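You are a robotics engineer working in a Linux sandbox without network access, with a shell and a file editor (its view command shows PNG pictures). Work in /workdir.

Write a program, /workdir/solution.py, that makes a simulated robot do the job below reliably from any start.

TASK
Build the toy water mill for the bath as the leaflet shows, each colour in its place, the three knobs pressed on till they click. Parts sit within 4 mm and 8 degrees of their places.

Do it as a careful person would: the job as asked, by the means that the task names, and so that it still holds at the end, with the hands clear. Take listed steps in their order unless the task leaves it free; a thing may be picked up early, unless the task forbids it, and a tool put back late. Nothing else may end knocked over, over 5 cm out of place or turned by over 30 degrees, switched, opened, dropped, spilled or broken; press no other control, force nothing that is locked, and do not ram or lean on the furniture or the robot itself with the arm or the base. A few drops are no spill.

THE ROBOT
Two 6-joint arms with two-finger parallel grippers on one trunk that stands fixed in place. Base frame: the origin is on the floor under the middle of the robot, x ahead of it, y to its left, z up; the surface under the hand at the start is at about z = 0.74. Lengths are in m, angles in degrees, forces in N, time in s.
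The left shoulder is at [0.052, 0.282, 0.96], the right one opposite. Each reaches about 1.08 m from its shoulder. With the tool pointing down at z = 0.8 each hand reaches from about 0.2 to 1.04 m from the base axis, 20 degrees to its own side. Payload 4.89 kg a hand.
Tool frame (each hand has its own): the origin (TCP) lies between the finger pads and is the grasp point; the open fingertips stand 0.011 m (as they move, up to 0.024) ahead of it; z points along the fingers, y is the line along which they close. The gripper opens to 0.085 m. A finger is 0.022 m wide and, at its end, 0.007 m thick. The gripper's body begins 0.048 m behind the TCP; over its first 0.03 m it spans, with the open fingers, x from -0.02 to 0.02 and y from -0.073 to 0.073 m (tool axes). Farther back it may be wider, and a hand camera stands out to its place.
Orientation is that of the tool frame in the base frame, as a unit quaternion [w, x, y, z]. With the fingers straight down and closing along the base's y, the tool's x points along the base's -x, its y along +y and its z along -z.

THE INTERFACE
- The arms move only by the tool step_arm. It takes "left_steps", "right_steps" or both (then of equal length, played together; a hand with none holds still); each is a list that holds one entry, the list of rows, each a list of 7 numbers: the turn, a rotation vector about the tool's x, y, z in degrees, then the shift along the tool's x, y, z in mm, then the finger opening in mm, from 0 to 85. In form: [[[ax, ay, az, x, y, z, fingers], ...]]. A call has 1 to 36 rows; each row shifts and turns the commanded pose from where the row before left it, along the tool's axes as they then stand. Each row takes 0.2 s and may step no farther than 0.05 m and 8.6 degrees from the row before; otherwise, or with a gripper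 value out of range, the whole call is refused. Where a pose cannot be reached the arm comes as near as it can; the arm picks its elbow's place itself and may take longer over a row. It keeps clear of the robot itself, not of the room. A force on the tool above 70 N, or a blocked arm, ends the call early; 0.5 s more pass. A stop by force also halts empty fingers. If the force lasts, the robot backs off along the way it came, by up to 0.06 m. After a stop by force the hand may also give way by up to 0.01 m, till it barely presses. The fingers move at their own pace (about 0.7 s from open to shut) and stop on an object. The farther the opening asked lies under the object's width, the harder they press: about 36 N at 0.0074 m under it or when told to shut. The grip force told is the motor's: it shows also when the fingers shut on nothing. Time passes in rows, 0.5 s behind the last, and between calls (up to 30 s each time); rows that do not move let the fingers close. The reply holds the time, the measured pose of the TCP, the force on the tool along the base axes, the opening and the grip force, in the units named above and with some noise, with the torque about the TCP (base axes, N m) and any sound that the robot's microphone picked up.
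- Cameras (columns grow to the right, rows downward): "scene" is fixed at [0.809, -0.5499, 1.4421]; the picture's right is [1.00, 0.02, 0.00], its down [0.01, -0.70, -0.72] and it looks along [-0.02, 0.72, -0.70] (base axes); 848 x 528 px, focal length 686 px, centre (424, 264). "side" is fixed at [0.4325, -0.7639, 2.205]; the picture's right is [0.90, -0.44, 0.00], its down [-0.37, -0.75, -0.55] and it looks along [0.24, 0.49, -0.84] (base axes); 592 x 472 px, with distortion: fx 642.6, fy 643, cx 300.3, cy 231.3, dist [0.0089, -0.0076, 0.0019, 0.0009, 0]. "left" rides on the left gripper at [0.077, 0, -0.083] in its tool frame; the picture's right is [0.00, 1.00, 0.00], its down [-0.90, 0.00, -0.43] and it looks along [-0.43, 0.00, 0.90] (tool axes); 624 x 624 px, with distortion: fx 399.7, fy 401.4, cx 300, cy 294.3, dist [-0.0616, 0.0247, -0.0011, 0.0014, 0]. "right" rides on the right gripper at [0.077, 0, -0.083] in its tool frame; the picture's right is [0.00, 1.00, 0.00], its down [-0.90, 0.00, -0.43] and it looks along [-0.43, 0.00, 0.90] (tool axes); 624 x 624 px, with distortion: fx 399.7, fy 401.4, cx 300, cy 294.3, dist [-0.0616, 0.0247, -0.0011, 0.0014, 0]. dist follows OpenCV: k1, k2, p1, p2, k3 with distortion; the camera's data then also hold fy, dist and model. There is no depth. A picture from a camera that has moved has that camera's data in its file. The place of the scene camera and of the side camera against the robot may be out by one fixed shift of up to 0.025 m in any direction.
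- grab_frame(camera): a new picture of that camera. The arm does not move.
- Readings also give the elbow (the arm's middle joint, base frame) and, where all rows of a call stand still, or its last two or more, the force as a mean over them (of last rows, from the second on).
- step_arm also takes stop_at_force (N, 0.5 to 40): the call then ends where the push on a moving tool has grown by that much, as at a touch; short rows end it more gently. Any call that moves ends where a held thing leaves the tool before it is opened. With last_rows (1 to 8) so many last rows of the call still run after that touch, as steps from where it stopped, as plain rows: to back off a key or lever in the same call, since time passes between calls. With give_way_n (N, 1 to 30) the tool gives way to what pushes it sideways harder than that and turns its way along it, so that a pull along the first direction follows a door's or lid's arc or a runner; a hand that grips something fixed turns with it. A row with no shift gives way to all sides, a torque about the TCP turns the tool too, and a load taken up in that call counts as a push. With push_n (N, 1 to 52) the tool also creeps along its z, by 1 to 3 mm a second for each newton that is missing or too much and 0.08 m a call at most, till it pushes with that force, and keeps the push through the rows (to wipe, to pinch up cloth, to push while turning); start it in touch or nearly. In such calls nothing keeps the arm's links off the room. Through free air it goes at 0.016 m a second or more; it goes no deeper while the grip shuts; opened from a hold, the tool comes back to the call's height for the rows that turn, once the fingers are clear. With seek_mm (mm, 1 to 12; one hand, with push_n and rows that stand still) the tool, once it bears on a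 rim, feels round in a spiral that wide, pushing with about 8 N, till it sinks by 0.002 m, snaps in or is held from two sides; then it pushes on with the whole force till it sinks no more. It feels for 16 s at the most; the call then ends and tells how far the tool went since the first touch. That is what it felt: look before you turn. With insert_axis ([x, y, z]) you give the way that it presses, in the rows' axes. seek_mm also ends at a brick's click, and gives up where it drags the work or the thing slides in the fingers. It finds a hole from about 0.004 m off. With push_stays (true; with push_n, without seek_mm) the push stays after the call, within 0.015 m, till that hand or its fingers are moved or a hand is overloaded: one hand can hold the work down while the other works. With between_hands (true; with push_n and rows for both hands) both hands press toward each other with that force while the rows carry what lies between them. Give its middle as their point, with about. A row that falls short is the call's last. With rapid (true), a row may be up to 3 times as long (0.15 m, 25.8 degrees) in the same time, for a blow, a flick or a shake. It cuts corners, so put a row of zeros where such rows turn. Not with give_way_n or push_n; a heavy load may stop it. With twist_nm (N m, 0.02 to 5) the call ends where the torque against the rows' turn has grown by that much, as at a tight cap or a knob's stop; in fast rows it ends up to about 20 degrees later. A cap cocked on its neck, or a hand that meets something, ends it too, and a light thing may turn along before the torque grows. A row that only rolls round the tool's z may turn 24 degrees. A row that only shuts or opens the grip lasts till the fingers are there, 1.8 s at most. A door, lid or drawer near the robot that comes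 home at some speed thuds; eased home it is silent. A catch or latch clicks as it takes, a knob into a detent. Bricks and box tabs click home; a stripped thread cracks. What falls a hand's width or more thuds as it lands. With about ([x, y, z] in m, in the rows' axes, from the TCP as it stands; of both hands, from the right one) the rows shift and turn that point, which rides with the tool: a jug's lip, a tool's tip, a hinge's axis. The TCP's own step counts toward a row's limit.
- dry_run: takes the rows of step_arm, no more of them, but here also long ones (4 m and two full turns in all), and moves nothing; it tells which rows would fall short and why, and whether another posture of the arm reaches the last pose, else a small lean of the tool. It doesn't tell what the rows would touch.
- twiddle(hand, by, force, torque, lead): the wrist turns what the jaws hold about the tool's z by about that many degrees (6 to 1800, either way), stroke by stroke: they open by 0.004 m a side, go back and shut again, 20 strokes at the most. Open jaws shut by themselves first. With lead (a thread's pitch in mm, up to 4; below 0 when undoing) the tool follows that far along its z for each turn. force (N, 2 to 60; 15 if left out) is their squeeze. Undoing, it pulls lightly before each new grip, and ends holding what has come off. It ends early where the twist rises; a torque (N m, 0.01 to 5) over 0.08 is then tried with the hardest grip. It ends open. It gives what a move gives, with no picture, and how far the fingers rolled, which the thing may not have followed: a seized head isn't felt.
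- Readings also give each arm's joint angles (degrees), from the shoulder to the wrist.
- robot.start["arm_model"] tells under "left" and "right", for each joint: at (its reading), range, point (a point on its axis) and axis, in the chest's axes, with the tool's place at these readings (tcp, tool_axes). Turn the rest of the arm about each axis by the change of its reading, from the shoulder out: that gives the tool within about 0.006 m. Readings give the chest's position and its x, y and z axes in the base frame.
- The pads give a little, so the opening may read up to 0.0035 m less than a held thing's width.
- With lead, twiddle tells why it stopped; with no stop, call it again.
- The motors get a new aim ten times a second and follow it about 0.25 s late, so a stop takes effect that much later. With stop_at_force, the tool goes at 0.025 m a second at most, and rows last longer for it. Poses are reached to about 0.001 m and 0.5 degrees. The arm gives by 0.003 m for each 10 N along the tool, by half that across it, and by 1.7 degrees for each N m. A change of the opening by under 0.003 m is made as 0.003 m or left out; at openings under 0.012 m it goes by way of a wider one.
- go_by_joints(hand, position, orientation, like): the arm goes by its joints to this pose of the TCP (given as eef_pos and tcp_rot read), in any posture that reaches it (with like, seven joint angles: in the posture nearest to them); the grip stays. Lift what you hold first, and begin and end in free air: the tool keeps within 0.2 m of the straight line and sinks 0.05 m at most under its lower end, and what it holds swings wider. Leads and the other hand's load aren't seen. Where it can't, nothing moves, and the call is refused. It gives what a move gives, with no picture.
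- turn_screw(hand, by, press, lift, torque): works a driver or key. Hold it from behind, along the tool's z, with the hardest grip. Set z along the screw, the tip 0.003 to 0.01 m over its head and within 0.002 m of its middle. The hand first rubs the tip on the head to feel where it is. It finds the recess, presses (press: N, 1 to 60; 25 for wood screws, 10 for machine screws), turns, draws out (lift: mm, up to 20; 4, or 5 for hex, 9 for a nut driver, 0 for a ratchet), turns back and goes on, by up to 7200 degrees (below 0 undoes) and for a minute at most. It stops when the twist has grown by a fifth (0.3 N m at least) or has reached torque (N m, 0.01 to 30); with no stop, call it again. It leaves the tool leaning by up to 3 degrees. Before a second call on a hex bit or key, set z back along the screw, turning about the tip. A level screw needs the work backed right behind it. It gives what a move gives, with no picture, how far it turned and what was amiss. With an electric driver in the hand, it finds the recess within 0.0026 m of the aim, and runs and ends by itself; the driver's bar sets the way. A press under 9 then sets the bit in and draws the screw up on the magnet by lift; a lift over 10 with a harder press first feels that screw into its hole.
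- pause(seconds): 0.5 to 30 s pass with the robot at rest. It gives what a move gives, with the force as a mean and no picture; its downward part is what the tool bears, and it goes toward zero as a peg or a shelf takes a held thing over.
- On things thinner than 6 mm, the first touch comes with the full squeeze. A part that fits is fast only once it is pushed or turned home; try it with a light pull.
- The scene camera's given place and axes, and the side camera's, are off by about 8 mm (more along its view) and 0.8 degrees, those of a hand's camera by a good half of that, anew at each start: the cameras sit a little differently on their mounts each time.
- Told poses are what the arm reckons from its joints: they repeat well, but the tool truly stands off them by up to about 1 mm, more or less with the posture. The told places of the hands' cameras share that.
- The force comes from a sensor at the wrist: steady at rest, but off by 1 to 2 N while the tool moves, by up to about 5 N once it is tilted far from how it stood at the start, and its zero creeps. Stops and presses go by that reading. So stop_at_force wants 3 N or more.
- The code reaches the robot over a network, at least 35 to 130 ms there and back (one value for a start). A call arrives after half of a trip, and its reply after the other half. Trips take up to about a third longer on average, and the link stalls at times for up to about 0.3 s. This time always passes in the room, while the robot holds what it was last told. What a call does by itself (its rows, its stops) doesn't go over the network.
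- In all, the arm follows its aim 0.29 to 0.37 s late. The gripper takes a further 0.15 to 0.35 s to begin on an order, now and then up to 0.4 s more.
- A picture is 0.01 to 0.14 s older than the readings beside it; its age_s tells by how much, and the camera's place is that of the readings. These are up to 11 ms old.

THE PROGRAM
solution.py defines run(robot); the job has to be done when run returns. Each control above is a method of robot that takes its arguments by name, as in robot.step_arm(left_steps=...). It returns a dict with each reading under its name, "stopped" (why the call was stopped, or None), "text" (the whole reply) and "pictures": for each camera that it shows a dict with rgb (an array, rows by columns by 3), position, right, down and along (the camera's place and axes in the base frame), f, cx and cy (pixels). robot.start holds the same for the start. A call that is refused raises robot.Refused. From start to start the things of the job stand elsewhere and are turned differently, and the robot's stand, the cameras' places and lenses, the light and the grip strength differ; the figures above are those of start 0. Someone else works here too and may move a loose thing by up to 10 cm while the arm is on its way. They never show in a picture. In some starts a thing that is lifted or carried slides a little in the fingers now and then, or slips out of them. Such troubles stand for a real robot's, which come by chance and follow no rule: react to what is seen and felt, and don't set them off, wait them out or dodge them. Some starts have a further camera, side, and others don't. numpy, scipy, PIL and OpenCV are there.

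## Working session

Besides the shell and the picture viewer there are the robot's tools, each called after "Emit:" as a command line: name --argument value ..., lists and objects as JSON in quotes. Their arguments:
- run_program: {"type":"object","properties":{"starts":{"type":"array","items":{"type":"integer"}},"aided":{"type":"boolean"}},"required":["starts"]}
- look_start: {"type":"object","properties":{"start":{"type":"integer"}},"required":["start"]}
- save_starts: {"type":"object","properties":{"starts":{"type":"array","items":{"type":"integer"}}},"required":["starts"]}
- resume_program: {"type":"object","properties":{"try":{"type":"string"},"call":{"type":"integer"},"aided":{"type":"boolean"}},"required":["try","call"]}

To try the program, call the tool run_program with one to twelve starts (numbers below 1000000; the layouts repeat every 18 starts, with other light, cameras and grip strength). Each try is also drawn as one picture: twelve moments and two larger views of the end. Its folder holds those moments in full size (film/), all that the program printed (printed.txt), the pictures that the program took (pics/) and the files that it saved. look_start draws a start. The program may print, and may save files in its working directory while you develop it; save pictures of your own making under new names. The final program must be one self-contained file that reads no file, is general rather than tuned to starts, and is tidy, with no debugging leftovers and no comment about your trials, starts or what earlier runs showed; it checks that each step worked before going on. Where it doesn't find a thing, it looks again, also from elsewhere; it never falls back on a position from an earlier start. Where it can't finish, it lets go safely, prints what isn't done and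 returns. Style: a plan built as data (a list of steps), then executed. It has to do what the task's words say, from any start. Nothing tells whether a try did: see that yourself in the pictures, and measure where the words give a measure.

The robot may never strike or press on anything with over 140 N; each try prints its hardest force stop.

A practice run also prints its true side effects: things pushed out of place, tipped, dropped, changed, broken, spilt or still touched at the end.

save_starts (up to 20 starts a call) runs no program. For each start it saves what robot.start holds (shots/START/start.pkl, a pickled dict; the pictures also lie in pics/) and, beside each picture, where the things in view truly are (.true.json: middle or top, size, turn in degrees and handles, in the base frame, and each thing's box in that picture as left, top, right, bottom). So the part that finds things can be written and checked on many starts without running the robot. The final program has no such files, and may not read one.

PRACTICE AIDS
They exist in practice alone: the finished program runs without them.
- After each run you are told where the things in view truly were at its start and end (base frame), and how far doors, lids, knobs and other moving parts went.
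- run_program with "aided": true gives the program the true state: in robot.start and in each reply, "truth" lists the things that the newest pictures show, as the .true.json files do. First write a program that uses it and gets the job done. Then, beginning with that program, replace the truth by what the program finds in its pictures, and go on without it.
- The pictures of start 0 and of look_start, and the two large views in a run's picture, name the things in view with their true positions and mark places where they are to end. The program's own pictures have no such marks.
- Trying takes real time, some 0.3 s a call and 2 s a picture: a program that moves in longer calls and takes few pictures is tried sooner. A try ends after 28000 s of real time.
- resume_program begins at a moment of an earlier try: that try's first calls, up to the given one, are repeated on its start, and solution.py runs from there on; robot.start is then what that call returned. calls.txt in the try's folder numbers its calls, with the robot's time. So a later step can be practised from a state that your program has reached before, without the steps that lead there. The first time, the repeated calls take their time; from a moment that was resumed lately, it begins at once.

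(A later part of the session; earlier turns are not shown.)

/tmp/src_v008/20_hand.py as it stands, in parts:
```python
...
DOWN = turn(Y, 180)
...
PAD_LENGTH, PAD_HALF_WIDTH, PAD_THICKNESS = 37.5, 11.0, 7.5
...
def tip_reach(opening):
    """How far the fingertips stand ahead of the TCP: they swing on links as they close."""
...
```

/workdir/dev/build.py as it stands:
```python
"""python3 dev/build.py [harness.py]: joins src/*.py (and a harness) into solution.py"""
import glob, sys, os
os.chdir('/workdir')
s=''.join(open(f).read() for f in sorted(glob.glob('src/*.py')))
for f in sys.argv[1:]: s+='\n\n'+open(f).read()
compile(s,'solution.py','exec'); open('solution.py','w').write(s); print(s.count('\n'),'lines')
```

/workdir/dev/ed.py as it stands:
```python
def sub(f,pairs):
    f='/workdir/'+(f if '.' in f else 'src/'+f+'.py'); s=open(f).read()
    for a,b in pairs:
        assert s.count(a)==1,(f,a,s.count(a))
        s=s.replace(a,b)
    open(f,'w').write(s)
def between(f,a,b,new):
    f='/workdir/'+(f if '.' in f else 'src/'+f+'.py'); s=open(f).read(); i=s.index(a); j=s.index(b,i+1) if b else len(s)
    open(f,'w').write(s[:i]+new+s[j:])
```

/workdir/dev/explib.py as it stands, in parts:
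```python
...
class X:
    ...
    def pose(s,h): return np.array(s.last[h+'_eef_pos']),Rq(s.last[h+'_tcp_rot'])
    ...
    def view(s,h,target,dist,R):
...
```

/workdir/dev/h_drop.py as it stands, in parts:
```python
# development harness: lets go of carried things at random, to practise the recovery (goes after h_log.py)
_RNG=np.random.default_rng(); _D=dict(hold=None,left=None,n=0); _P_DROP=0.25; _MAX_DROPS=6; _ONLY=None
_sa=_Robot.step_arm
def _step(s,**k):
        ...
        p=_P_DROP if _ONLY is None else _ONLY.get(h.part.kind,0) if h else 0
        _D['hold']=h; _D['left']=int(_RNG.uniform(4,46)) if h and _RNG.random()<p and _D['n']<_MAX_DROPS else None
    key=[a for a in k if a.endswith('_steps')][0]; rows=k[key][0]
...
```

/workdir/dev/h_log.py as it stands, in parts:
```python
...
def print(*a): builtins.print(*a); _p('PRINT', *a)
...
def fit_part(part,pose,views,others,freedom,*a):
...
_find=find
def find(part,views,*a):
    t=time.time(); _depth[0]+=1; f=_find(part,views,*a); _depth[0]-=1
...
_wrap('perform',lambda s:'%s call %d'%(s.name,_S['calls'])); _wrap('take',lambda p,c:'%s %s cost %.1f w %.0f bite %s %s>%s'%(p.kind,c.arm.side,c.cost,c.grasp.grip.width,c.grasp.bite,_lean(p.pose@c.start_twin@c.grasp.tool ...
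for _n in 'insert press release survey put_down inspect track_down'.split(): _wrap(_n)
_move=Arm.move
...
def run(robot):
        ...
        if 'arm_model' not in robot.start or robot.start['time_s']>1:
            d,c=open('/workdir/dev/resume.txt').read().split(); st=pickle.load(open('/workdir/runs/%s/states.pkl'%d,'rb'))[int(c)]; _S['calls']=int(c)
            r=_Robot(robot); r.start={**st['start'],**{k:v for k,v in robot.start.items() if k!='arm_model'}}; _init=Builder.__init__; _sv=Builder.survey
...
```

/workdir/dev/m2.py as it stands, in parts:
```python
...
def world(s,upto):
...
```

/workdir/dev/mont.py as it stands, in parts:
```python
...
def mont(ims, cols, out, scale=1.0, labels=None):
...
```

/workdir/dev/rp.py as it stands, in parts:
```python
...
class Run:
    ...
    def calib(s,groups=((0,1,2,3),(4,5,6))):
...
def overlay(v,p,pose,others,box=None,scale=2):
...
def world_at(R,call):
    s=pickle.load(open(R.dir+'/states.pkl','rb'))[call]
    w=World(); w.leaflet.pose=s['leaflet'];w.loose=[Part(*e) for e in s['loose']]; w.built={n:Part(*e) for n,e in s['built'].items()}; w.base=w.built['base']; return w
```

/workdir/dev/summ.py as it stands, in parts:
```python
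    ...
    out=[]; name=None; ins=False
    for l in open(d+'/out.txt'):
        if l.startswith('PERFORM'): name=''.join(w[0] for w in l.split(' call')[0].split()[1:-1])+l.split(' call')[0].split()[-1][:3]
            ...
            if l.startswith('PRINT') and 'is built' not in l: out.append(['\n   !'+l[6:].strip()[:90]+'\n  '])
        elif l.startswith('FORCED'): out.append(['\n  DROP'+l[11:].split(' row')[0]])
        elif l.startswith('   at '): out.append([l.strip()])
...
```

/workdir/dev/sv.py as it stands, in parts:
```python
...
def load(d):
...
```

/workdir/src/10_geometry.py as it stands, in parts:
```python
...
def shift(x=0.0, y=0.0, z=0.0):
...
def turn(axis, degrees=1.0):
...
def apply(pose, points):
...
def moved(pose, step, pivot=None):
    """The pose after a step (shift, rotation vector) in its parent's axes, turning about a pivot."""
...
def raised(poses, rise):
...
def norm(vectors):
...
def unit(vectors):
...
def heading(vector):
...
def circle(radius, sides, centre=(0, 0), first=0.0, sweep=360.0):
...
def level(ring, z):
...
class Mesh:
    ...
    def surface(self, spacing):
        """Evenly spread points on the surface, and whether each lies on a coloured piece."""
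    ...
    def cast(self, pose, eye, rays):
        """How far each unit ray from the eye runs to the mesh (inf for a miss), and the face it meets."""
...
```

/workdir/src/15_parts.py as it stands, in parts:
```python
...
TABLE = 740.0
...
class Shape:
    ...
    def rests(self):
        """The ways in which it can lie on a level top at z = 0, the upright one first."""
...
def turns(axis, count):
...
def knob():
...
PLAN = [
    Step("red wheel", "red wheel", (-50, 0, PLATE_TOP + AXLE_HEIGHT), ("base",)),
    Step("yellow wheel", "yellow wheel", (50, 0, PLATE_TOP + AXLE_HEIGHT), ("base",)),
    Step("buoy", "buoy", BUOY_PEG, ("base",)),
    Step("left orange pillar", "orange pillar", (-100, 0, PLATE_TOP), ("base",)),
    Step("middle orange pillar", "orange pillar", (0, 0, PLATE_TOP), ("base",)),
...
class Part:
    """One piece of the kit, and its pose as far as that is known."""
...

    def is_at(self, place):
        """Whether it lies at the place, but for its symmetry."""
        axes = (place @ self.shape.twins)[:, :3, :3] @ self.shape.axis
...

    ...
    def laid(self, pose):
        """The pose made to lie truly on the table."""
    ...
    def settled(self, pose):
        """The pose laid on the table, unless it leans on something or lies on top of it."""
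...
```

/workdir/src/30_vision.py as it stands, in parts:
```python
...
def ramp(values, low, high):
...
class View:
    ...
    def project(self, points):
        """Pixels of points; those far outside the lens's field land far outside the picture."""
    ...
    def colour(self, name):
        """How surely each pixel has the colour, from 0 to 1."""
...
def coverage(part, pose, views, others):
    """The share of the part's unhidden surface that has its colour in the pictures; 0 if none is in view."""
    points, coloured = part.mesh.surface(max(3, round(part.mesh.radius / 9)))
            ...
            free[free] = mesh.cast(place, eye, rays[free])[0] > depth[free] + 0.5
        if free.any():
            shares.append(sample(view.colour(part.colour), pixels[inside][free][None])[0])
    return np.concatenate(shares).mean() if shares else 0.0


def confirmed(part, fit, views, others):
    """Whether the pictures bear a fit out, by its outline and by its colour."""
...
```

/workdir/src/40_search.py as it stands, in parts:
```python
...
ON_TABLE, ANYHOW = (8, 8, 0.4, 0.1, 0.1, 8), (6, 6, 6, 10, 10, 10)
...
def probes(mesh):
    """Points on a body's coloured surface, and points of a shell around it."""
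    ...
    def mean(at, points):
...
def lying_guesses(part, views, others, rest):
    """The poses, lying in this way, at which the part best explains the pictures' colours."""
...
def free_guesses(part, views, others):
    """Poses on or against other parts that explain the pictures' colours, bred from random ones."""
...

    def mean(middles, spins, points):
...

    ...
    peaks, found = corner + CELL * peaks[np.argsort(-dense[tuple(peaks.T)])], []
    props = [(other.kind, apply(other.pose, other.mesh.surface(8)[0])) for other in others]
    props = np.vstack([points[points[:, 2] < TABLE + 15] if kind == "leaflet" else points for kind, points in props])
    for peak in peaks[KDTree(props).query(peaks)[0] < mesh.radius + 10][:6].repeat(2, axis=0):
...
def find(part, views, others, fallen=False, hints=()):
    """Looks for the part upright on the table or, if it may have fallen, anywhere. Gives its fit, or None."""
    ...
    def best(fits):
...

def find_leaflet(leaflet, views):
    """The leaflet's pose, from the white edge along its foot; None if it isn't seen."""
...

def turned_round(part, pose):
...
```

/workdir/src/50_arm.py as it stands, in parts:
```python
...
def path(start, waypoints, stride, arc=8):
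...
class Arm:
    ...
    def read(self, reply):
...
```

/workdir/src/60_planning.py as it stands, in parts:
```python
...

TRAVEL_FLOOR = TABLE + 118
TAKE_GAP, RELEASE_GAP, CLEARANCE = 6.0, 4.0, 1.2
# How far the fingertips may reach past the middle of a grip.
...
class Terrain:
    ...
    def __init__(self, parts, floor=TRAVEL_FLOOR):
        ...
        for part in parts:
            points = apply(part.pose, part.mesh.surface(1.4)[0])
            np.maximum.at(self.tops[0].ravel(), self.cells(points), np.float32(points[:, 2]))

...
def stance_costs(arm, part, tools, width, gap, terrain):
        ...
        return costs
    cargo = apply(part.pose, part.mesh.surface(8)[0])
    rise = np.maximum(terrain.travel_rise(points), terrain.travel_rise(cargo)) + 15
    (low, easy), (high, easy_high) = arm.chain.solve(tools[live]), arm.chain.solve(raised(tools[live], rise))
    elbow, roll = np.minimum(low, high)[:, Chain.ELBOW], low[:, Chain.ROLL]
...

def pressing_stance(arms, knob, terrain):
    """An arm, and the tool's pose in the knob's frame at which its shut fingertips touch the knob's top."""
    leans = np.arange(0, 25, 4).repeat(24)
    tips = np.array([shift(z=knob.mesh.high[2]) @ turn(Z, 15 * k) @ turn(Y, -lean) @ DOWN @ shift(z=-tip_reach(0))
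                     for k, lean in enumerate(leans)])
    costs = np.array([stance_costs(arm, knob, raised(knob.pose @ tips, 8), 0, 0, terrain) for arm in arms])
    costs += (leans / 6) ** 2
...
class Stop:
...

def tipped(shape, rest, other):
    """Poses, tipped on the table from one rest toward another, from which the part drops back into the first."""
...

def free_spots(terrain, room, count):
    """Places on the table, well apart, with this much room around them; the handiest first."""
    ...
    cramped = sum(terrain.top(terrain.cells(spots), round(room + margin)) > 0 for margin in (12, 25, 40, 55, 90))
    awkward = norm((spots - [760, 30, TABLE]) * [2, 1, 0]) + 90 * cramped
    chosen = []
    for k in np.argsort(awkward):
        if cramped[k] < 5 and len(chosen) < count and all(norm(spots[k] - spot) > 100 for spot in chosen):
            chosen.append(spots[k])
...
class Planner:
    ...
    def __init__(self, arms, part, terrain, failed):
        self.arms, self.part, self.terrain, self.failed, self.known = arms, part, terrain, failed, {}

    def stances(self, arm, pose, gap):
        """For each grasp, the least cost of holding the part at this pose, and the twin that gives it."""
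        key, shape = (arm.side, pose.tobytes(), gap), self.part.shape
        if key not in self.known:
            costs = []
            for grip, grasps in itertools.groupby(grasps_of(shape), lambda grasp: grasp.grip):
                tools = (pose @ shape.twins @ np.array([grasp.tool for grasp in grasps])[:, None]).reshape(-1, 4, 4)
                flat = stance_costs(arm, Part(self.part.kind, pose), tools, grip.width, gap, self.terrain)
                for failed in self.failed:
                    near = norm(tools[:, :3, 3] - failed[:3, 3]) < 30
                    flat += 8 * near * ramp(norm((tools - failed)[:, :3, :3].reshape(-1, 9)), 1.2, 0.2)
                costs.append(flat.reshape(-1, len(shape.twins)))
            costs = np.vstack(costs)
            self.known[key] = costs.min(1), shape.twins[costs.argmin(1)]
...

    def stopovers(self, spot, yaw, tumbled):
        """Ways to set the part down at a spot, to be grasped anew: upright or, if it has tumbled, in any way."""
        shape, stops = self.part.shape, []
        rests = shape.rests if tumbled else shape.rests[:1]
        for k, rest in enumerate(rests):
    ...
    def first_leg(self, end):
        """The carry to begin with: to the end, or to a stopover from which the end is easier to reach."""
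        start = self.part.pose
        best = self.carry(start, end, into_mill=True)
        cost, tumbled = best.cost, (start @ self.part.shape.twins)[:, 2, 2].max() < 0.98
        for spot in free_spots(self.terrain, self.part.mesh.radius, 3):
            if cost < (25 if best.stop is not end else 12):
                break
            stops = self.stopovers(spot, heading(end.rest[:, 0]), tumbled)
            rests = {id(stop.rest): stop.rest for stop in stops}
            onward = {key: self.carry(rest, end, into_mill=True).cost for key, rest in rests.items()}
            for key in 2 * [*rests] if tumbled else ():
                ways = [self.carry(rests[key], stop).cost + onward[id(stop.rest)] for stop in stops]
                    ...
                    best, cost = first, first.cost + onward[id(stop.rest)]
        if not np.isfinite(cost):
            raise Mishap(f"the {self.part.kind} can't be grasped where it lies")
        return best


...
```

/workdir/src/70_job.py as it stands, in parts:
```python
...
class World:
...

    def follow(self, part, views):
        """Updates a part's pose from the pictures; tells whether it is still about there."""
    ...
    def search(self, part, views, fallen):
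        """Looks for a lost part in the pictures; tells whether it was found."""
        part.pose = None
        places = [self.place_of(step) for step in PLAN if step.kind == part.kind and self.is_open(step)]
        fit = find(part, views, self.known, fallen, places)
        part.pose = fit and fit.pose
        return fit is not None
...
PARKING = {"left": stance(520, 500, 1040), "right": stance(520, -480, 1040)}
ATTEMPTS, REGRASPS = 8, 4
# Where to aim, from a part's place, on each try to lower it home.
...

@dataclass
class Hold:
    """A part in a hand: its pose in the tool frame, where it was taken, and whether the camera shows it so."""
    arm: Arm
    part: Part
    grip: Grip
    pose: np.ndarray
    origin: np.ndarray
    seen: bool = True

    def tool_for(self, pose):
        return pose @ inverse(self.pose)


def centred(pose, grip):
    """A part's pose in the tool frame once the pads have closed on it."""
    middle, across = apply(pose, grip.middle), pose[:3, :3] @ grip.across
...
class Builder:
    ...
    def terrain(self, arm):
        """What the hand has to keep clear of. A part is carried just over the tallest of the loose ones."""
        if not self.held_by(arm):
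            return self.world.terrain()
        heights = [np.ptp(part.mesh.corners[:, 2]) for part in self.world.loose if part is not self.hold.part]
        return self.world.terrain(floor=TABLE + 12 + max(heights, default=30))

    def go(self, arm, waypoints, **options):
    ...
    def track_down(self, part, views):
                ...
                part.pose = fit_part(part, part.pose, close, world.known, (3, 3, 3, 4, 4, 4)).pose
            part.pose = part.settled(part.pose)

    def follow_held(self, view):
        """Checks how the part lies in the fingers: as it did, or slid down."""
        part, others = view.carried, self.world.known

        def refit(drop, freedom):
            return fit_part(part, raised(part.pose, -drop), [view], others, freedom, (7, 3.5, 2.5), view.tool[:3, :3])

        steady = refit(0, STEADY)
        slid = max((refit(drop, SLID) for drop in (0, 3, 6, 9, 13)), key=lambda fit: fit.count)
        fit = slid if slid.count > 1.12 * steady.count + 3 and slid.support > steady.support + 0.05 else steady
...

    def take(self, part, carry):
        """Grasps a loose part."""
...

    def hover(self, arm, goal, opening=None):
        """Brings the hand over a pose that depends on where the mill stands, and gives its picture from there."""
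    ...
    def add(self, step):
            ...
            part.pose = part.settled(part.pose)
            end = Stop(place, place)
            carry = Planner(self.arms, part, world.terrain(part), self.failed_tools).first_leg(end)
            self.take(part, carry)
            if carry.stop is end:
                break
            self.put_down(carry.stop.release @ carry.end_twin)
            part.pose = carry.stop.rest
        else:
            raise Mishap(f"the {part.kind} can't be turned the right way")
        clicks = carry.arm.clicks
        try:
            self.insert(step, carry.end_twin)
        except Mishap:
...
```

View /workdir/view/a.png

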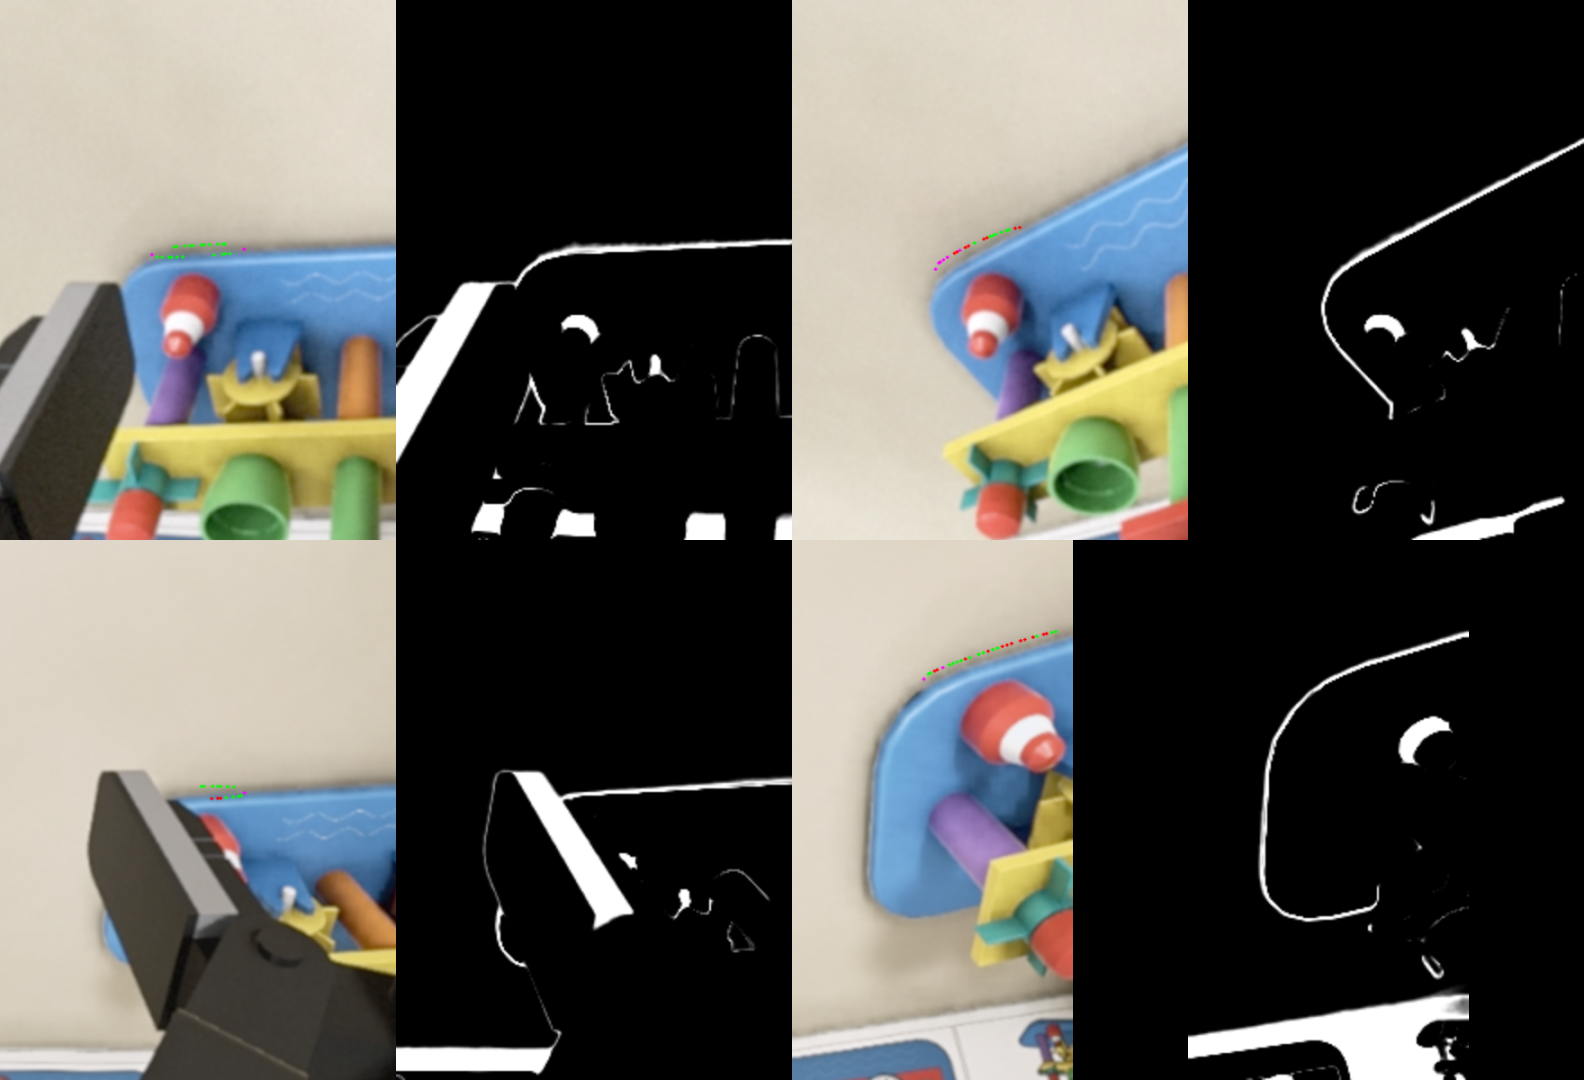

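```bash
cd /workdir; cat > /tmp/e.py <<'E'
import sys; sys.path.insert(0,'/workdir/dev')
from ed import *
sub('30_vision',[('''    """The share of the part's unhidden surface that has its colour in the pictures; 0 if none is in view."""''','''    """The share of the part's unhidden surface that has its colour; 0 if no picture shows more than a sliver."""'''),
('''        if free.any():
''','''        if free.sum() > 0.06 * len(points):
''')])
E
python3 /tmp/e.py; cd dev; cat > g2.py <<'E'
from rp import *
R=Run('013_start7').calib(); st=pickle.load(open(R.dir+'/states.pkl','rb')); w=world_at(R,max(st)); L=open(R.dir+'/out.txt').read().split('\n')
K=[i for i,l in enumerate(L) if l.startswith('SURVEY')]
part=w.loose[0]; part.pose=None; hints=[w.place_of(PLAN[-1])]
k=[i for i,l in enumerate(L) if "'64/129'" in l][0]; close=[int(m.split('pic ')[1].split()[0]) for m in L[k:k+14] if 'LOOK' in m][:3]
allv=[int(m.split('pic ')[1].split()[0]) for m in L[max(j for j in K if j<k):k] if 'LOOK' in m]; print(allv,close)
for name,pics in (('survey',allv[:7]),('all',allv),('close',close)):
    V=[R.V[i] for i in pics]; t=time.time()
    f=find(part,V,w.known,True,hints); print(name,f and (f.count,f.expected,apply(f.pose,part.mesh.middle),f.pose[2,:3],coverage(part,f.pose,V,w.known)),time.time()-t)
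V=[R.V[i] for i in close]; best=None
for az in range(0,360,30):
    p=shift(918,206,959)@turn(Z,az)@turn(Y,30)@shift(*-part.mesh.middle); f=fit_part(part,p,V,w.known,ANYHOW,(12,6,2.5))
    if best is None or f.count>best.count: best=f
f=best; print(f.count,f.expected,apply(f.pose,part.mesh.middle),f.pose[2,:3],coverage(part,f.pose,V,w.known))
ims=[]
for v in V:
    ims.append(overlay(v,part,f.pose,w.known)); c=v.project(apply(f.pose,part.mesh.middle)).astype(int); y,x=max(c[1]-150,0),max(c[0]-110,0)
    ims.append(cv2.resize(np.uint8(v.colour('white')[y:y+300,x:x+220,None].repeat(3,2)*255),None,fx=2,fy=2))
mont(ims,6,'/workdir/view/a.png',0.7)
E
python3 g2.py
```

```text
[184, 185, 186, 187, 188, 189, 190, 191, 192, 193, 194, 195, 196, 197, 198, 199, 200, 201] [202, 203, 204]
survey (88, 124, array([871.34,  59.95, 745.51]), array([-0.1 ,  0.86,  0.51]), np.float32(0.50641614)) 4.999580383300781
all None 10.81045413017273
close None 3.3208298683166504
148 151 [918.55 207.09 959.65] [-0.49 -0.11  0.86] 0.8818435
```

View /workdir/view/a.png

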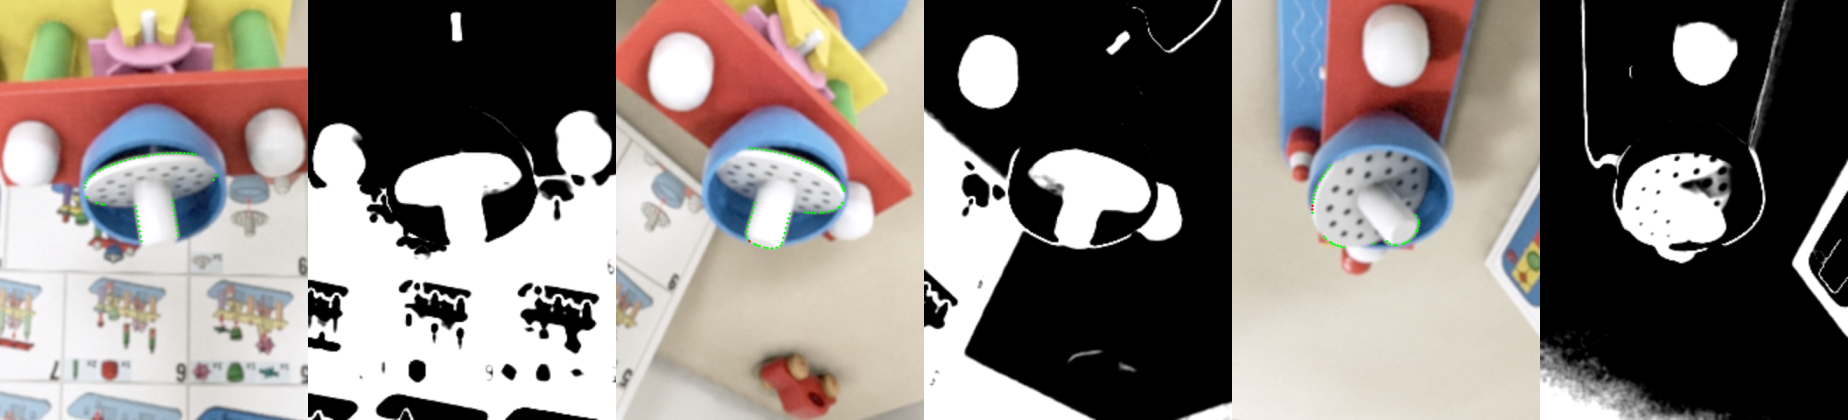

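```bash
cd /workdir; cat > /tmp/e.py <<'E'
import sys; sys.path.insert(0,'/workdir/dev')
from ed import *
between('40_search','def find(part','def find_leaflet','''def is_possible(part, pose, others):
    """Whether the part could lie at this pose without being sunk into the table or into another part."""
    points = apply(pose, probes(part.mesh)[0])
    sunk, eyes = points[:, 2] < TABLE - 3, points.mean(0) + np.outer([-500, 500], Z)
    for other in others:
        sunk |= np.all([other.mesh.cast(other.pose, eye, unit(points - eye))[0] < norm(points - eye) - 2
                        for eye in eyes], 0)
    return sunk.mean() < 0.15


def find(part, views, others, fallen=False, hints=()):
    """Looks for the part upright on the table or, if it may have fallen, anywhere. Gives its fit, or None."""
    fits = {}

    def attempt(pose, freedom):
        if freedom is ANYHOW:
            pose = fit_part(part, pose, views, others, ANYHOW, (20,)).pose
        fit = fit_part(part, pose, views, others, freedom, (12, 6, 2.5))
        if is_possible(part, fit.pose, others):
            merit = fit.support * np.sqrt(fit.count) * coverage(part, fit.pose, views, others)
            fits[merit * (1 if freedom is ON_TABLE else 0.9)] = fit

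    def leader():
        return [fits[max(fits)].pose] if fits else []

    for rest in part.shape.rests if fallen else part.shape.rests[:1]:
        for pose in lying_guesses(part, views, others, rest):
            attempt(pose, ON_TABLE)
    for pose in leader():
        attempt(turned_round(part, pose), ON_TABLE)
    if fallen:
        for pose in [*hints, *free_guesses(part, views, others), *leader()]:
            attempt(pose, ANYHOW)
        for pose, tilt in itertools.product([*hints, *leader()], level(circle(25, 5), 0)):
            attempt(moved(pose, np.r_[0, 0, 0, tilt], apply(pose, part.mesh.middle)), ANYHOW)
    return fits[max(fits)] if fits and confirmed(part, fits[max(fits)], views, others) else None


''')
sub('15_parts',[('''    def is_at(self, place):
''','''    def points(self, spacing):
        return apply(self.pose, self.mesh.surface(spacing)[0])

    def is_at(self, place):
''')])
sub('40_search',[('''    props = [(other.kind, apply(other.pose, other.mesh.surface(8)[0])) for other in others]
''','''    props = [(other.kind, other.points(8)) for other in others]
''')])
sub('60_planning',[('''TRAVEL_FLOOR = TABLE + 118
''','''# An empty hand travels over the tallest loose part, wherever that is; a part is carried low, lest it fall far.
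TRAVEL_FLOOR, CARRY_FLOOR = TABLE + 118, TABLE + 22
# The middle of the table's handiest area, and how near to the table's front edge a part may be brought.
HANDY, FRONT_LIMIT = np.array([760, 30, TABLE]), 630.0
'''),
('''            points = apply(part.pose, part.mesh.surface(1.4)[0])
''','''            points = part.points(1.4)
'''),
('''    cargo = apply(part.pose, part.mesh.surface(8)[0])
    rise = np.maximum(terrain.travel_rise(points), terrain.travel_rise(cargo)) + 15
''','''    rise = np.maximum(terrain.travel_rise(points), terrain.travel_rise(part.points(8))) + 15
'''),
('''def pressing_stance(arms, knob, terrain):
    """An arm, and the tool's pose in the knob's frame at which its shut fingertips touch the knob's top."""
    leans = np.arange(0, 25, 4).repeat(24)
    tips = np.array([shift(z=knob.mesh.high[2]) @ turn(Z, 15 * k) @ turn(Y, -lean) @ DOWN @ shift(z=-tip_reach(0))
                     for k, lean in enumerate(leans)])
''','''def fingertip_stances(leans):
    """Tool poses, all round and at these leans, with the shut fingertips at the origin; and the lean of each."""
    tips = [spin @ turn(Y, -lean) @ DOWN @ shift(z=-tip_reach(0)) for lean in leans for spin in turns(Z, 24)]
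    return np.array(tips), np.repeat(leans, 24)


def pressing_stance(arms, knob, terrain):
    """An arm, and the tool's pose in the knob's frame at which its shut fingertips touch the knob's top."""
    tips, leans = fingertip_stances(range(0, 25, 4))
    tips = raised(tips, knob.mesh.high[2])
'''),
('''def tipped(shape''','''@dataclass
class Shove:
    """A push with shut fingertips: the tool's pose at its start, and the way that it goes."""
    cost: float
    arm: Arm = None
    start: np.ndarray = None
    way: np.ndarray = None


def cheapest(options):
    """The option that costs least; None if none is feasible."""
    return min((option for option in options if option and np.isfinite(option.cost)), key=lambda option: option.cost,
               default=None)


def tipped(shape'''),
('''def free_spots(terrain''','''def remoteness(spots):
    return norm((spots - HANDY) * [2, 1, 0])


def free_spots(terrain'''),
('''    awkward = norm((spots - [760, 30, TABLE]) * [2, 1, 0]) + 90 * cramped
    chosen = []
    for k in np.argsort(awkward):
''','''    chosen = []
    for k in np.argsort(remoteness(spots) + 90 * cramped):
'''),
('''        self.arms, self.part, self.terrain, self.failed, self.known = arms, part, terrain, failed, {}
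''','''        self.arms, self.part, self.terrain, self.failed, self.known = arms, part, terrain, failed, {}
        self.tumbled = (part.pose @ part.shape.twins)[:, 2, 2].max() < 0.98
        self.spots = free_spots(terrain, part.mesh.radius, 3)

    def tool_costs(self, arm, pose, tools, width, gap):
        costs = stance_costs(arm, Part(self.part.kind, pose), tools, width, gap, self.terrain)
        for failed in self.failed:
            near = norm(tools[:, :3, 3] - failed[:3, 3]) < 30
            costs += 8 * near * ramp(norm((tools - failed)[:, :3, :3].reshape(-1, 9)), 1.2, 0.2)
        return costs
'''),
('''                flat = stance_costs(arm, Part(self.part.kind, pose), tools, grip.width, gap, self.terrain)
                for failed in self.failed:
                    near = norm(tools[:, :3, 3] - failed[:3, 3]) < 30
                    flat += 8 * near * ramp(norm((tools - failed)[:, :3, :3].reshape(-1, 9)), 1.2, 0.2)
                costs.append(flat.reshape(-1, len(shape.twins)))
''','''                costs.append(self.tool_costs(arm, pose, tools, grip.width, gap).reshape(-1, len(shape.twins)))
'''),
('''    def stopovers(self, spot, yaw, tumbled):''','''    def stopovers(self, spot, yaw):'''),
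('''        rests = shape.rests if tumbled else shape.rests[:1]''','''        rests = shape.rests if self.tumbled else shape.rests[:1]'''),
('''from which the end is easier to reach."""''','''from which the end is easier to reach; or None."""'''),
('''        cost, tumbled = best.cost, (start @ self.part.shape.twins)[:, 2, 2].max() < 0.98
        for spot in free_spots(self.terrain, self.part.mesh.radius, 3):
''','''        cost = best.cost
        for spot in self.spots:
'''),
('''heading(end.rest[:, 0]), tumbled)''','''heading(end.rest[:, 0]))'''),
('''2 * [*rests] if tumbled else''','''2 * [*rests] if self.tumbled else'''),
('''        if not np.isfinite(cost):
            raise Mishap(f"the {self.part.kind} can't be grasped where it lies")
        return best
''','''        return cheapest([best])

    def aside(self):
        """The best carry to a free spot, or None."""
        start = self.part.pose
        stops = [stop for spot in self.spots for stop in self.stopovers(spot, heading(start[:, 0]))]
        return cheapest(self.carry(start, stop) for stop in stops)

    def pushes(self):
        """Pushes as (cost, way, height): they slide the part into the open or, if it is there, topple it."""
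        points, pose, middle = self.part.points(3), self.part.pose, self.part.middle
        low, high = points[:, 2].min(), points[:, 2].max()
        tangled, hemmed_in = self.terrain.overlaps(points, 0, 25)
        for direction in level(circle(1, 16), 0):
            way = 60 * direction
            swept = points + np.linspace(0, way, 7)[1:, None]
            if self.terrain.overlaps(swept, 0)[0].max() > max(tangled, 0) + 2:
                continue
            if direction[0] < 0 and swept[..., 0].min() < FRONT_LIMIT:
                continue
            crowding = sum(overlap > 0 for overlap in self.terrain.overlaps(swept[-1], 4, 12, 25, 40))
            if self.tumbled and hemmed_in < 0 and remoteness(middle) < 330:
                stoutness = np.ptp(points @ direction) / (high - low)
                yield crowding + 6 * stoutness + 4 * (1 + direction @ pose[:3, 2]), way, high - 6
            else:
                for height in np.linspace(low + 2.5, high - 5, 4):
                    yield 3 * crowding + remoteness(middle + way) / 12 + (height - low) / 6, way, height

    def shoves(self, cost, way, height):
        """For each arm, the best stance for a push through the part's centre of mass."""
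        pose, direction = self.part.pose, unit(way)
        centre, points = apply(pose, self.part.mesh.mass_centre), self.part.points(3)
        ahead, aside = np.array([direction, np.cross(Z, direction)]) @ (points - centre).T
        met = ahead[(np.abs(aside) < 14) & (points[:, 2] > height + 2)]
        if not len(met):
            return
        tips, leans = fingertip_stances((0, 20, 35, 50))
        start = shift(*(centre + (met.min() - 18) * direction)[:2], height)
        tools = raised(start @ tips, PAD_HALF_WIDTH * np.sin(np.radians(leans)))
        for arm in self.arms:
            stages = [shift(*gone) for gone in np.linspace(0, way, 5)]
            costs = np.max([self.tool_costs(arm, stage @ pose, stage @ tools, 0, 0) for stage in stages], 0)
            yield Shove(cost + costs.min() / 2, arm, tools[costs.argmin()], way)

    def best_shove(self):
        best = None
        for push in sorted(self.pushes(), key=lambda push: push[0]):
            if not best or push[0] < best.cost:
                best = cheapest([best, *self.shoves(*push)])
        return best
''')])
sub('70_job',[('''        part.pose = None
        places = [self.place_of(step) for step in PLAN if step.kind == part.kind and self.is_open(step)]
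        fit = find(part, views, self.known, fallen, places)
''','''        hints = [self.place_of(step) for step in PLAN if step.kind == part.kind and self.is_open(step)]
        if part.pose is not None:
            hints, part.pose = [part.pose], None
        fit = find(part, views, self.known, fallen, hints)
'''),
('''        """Looks for a lost part in the pictures;''','''        """Looks for a part in the pictures;'''),
('''        """What the hand has to keep clear of. A part is carried just over the tallest of the loose ones."""
        if not self.held_by(arm):
            return self.world.terrain()
        heights = [np.ptp(part.mesh.corners[:, 2]) for part in self.world.loose if part is not self.hold.part]
        return self.world.terrain(floor=TABLE + 12 + max(heights, default=30))
''','''        """What the hand has to keep clear of. It goes low only with a part, and only if all others are in sight."""
        low = self.held_by(arm) and self.world.lost == [self.hold.part]
        return self.world.terrain(floor=CARRY_FLOOR if low else TRAVEL_FLOOR)
'''),
('''    def hover(self, arm''','''    def transfer(self, part, carry):
        """Takes a part to a stopover."""
        self.take(part, carry)
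        self.put_down(carry.stop.release @ carry.end_twin)
        part.pose = carry.stop.rest

    def shove(self, part):
        """Pushes a part along with shut fingertips, after which it has to be found anew."""
        shove = self.planner(part).best_shove()
        if shove:
            arm, end = shove.arm, shift(*shove.way) @ shove.start
            self.travel(arm, shove.start, 0)
            self.descend(arm, shove.start)
            self.failed_tools.append(shove.start)
            arm.move([end], stride=3, stop_at_force=8)
            self.go(arm, [shift(*-shove.way / 10) @ arm.aim])
            self.lift(arm)
        part.pose = None

    def make_way(self, part, place):
        """Sets aside a part that hems this one or its place in; if there is none, shoves this one."""
        for other in self.world.neighbours(part, place):
            carry = self.planner(other).aside()
            if carry:
                self.transfer(other, carry)
                return
        self.shove(part)

    def hover(self, arm'''),
('''    def take(self, part, carry):''','''    def planner(self, part):
        part.pose = part.settled(part.pose)
        return Planner(self.arms, part, self.world.terrain(part), self.failed_tools)

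    def take(self, part, carry):'''),
('''            part.pose = part.settled(part.pose)
            end = Stop(place, place)
            carry = Planner(self.arms, part, world.terrain(part), self.failed_tools).first_leg(end)
            self.take(part, carry)
            if carry.stop is end:
                break
            self.put_down(carry.stop.release @ carry.end_twin)
            part.pose = carry.stop.rest
        else:
            raise Mishap(f"the {part.kind} can't be turned the right way")
''','''            end = Stop(place, place)
            carry = self.planner(part).first_leg(end)
            if not carry:
                self.make_way(part, place)
                raise Mishap(f"the {part.kind} couldn't be grasped as it lay")
            if carry.stop is end:
                break
            self.transfer(part, carry)
        else:
            raise Mishap(f"the {part.kind} can't be turned the right way")
        self.take(part, carry)
'''),
('''    def follow(self, part, views):''','''    def neighbours(self, part, place):
        """The loose parts that may be in a hand's way at this part or at its place, the nearest first."""
        near = KDTree(np.vstack([part.points(4), Part(part.kind, place).points(4)])[:, :2])
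        gaps = {other: np.min(near.query(points[:, :2])[0] - 0.6 * (points[:, 2] - TABLE))
                for other in self.loose if other is not part and other.pose is not None for points in [other.points(4)]}
        return sorted((other for other in gaps if gaps[other] < 15), key=gaps.get)

    def follow(self, part, views):'''),
('ATTEMPTS, REGRASPS = 8, 4','ATTEMPTS, REGRASPS = 10, 4')])
sub('dev/h_log.py',[("'insert press release","'make_way shove insert press release")])
sub('dev/summ.py',[("""        elif l.startswith('FORCED')""","""        elif l.startswith(('SHOVE','MAKE_WAY')): out.append([l.split()[0]])
        elif l.startswith('FORCED')""")])
E
python3 /tmp/e.py; cd dev; python3 g2.py; cat > g1.py <<'E'
from rp import *
for run,step in (('013_start14','yellow wheel'),('013_start17','left orange pillar'),('013_start3','middle orange pillar'),('011_start10','short bridge')):
    R=Run(run); st=pickle.load(open(R.dir+'/states.pkl','rb')); w=world_at(R,max(st)); step=[s for s in PLAN if s.name==step][0]
    arms=list(R.arms.values()); place=w.place_of(step)
    part=min([p for p in w.loose if p.kind==step.kind],key=lambda p:norm(p.middle-place[:3,3]))
    print(run,part.middle)
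    while 1:
        t=time.time(); P=Planner(arms,part,w.terrain(part),[]); c=P.first_leg(Stop(place,place))
        if c: print('  ok',c.cost); break
        N=w.neighbours(part,place); print('  near',[n.kind for n in N],'%.0fs'%(time.time()-t)); done=False
        for n in N:
            c=Planner(arms,n,w.terrain(n),[]).aside()
            if c: n.pose=c.stop.rest; print('  aside',n.kind,n.middle,c.cost); done=True; break
        if done: continue
        s=P.best_shove(); print('  shove',s and (s.cost,s.arm.side,s.start[:3,3],s.start[:3,2],s.way),'%.0fs'%(time.time()-t))
        if not s: break
        part.pose=part.laid(shift(*s.way*.85)@part.pose)
E
timeout 500 python3 g1.py
```

```text
[184, 185, 186, 187, 188, 189, 190, 191, 192, 193, 194, 195, 196, 197, 198, 199, 200, 201] [202, 203, 204]
survey None 6.094462633132935
all (108, 144, array([918.26, 206.38, 959.5 ]), array([ 0.07, -0.51,  0.86]), np.float32(0.63867694)) 13.571787595748901
close (150, 151, array([918.54, 207.1 , 959.65]), array([ 0.16, -0.48,  0.86]), np.float32(0.87733513)) 4.071971416473389
148 151 [918.55 207.09 959.65] [-0.49 -0.11  0.86] 0.8818435
013_start14 [ 980.85 -165.24  765.95]
  near [] 34s
  shove (np.float64(35.68564075509713), 'right', array([1020.18, -196.44,  768.63]), array([ 0.29,  0.5 , -0.82]), array([-55.43,  22.96,   0.  ])) 34s
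  ok 9.680587546964361
013_start17 [917.17 396.94 750.81]
  near ['purple pillar', 'orange pillar'] 5s
  aside purple pillar [795. 475. 794.] 3.4748872123169257
  ok 16.445867202086127
013_start3 [895.97 -16.13 750.39]
  near ['green pillar', 'green pillar', 'spinner'] 5s
  aside green pillar [ 810.  -260.   786.5] 4.152434006268095
  near ['green pillar', 'spinner'] 5s
  aside green pillar [ 870.  -140.   786.5] 3.4696615843439473
  near ['spinner'] 3s
  aside spinner [765.  55. 747.] 4.2158251345633
  near [] 4s
  shove (np.float64(20.740735297428206), 'left', array([927.88,   6.46, 782.58]), array([ 0.3 , -0.17, -0.94]), array([-55.43, -22.96,   0.  ])) 4s
  ok 10.138646974080512
011_start10 [778.15 198.11 750.71]
  near ['white knob'] 1s
  aside white knob [765.  -95.  750.4] 5.548775544183684
  near [] 1s
  shove (np.float64(17.88680640564774), 'left', array([814.87, 244.97, 783.57]), array([ 0.33, -0.09, -0.94]), array([-42.43, -42.43,   0.  ])) 2s
  ok 3.713154678442429
```

```bash
cd /workdir; cat > /tmp/e.py <<'E'
import sys; sys.path.insert(0,'/workdir/dev')
from ed import *
sub('60_planning',[('''        start = self.part.pose
        best = self.carry(start, end, into_mill=True)
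''','''        start = self.part.pose
        if all(np.isinf(self.stances(arm, start, TAKE_GAP)[0].min()) for arm in self.arms):
            return None
        best = self.carry(start, end, into_mill=True)
''')])
sub('dev/h_drop.py',[('uniform(4,46)','uniform(3,34)'),('_P_DROP=0.25; _MAX_DROPS=6','_P_DROP=0.3; _MAX_DROPS=10')])
E
python3 /tmp/e.py; python3 dev/build.py dev/h_log.py dev/h_drop.py
```

```text
2198 lines
```

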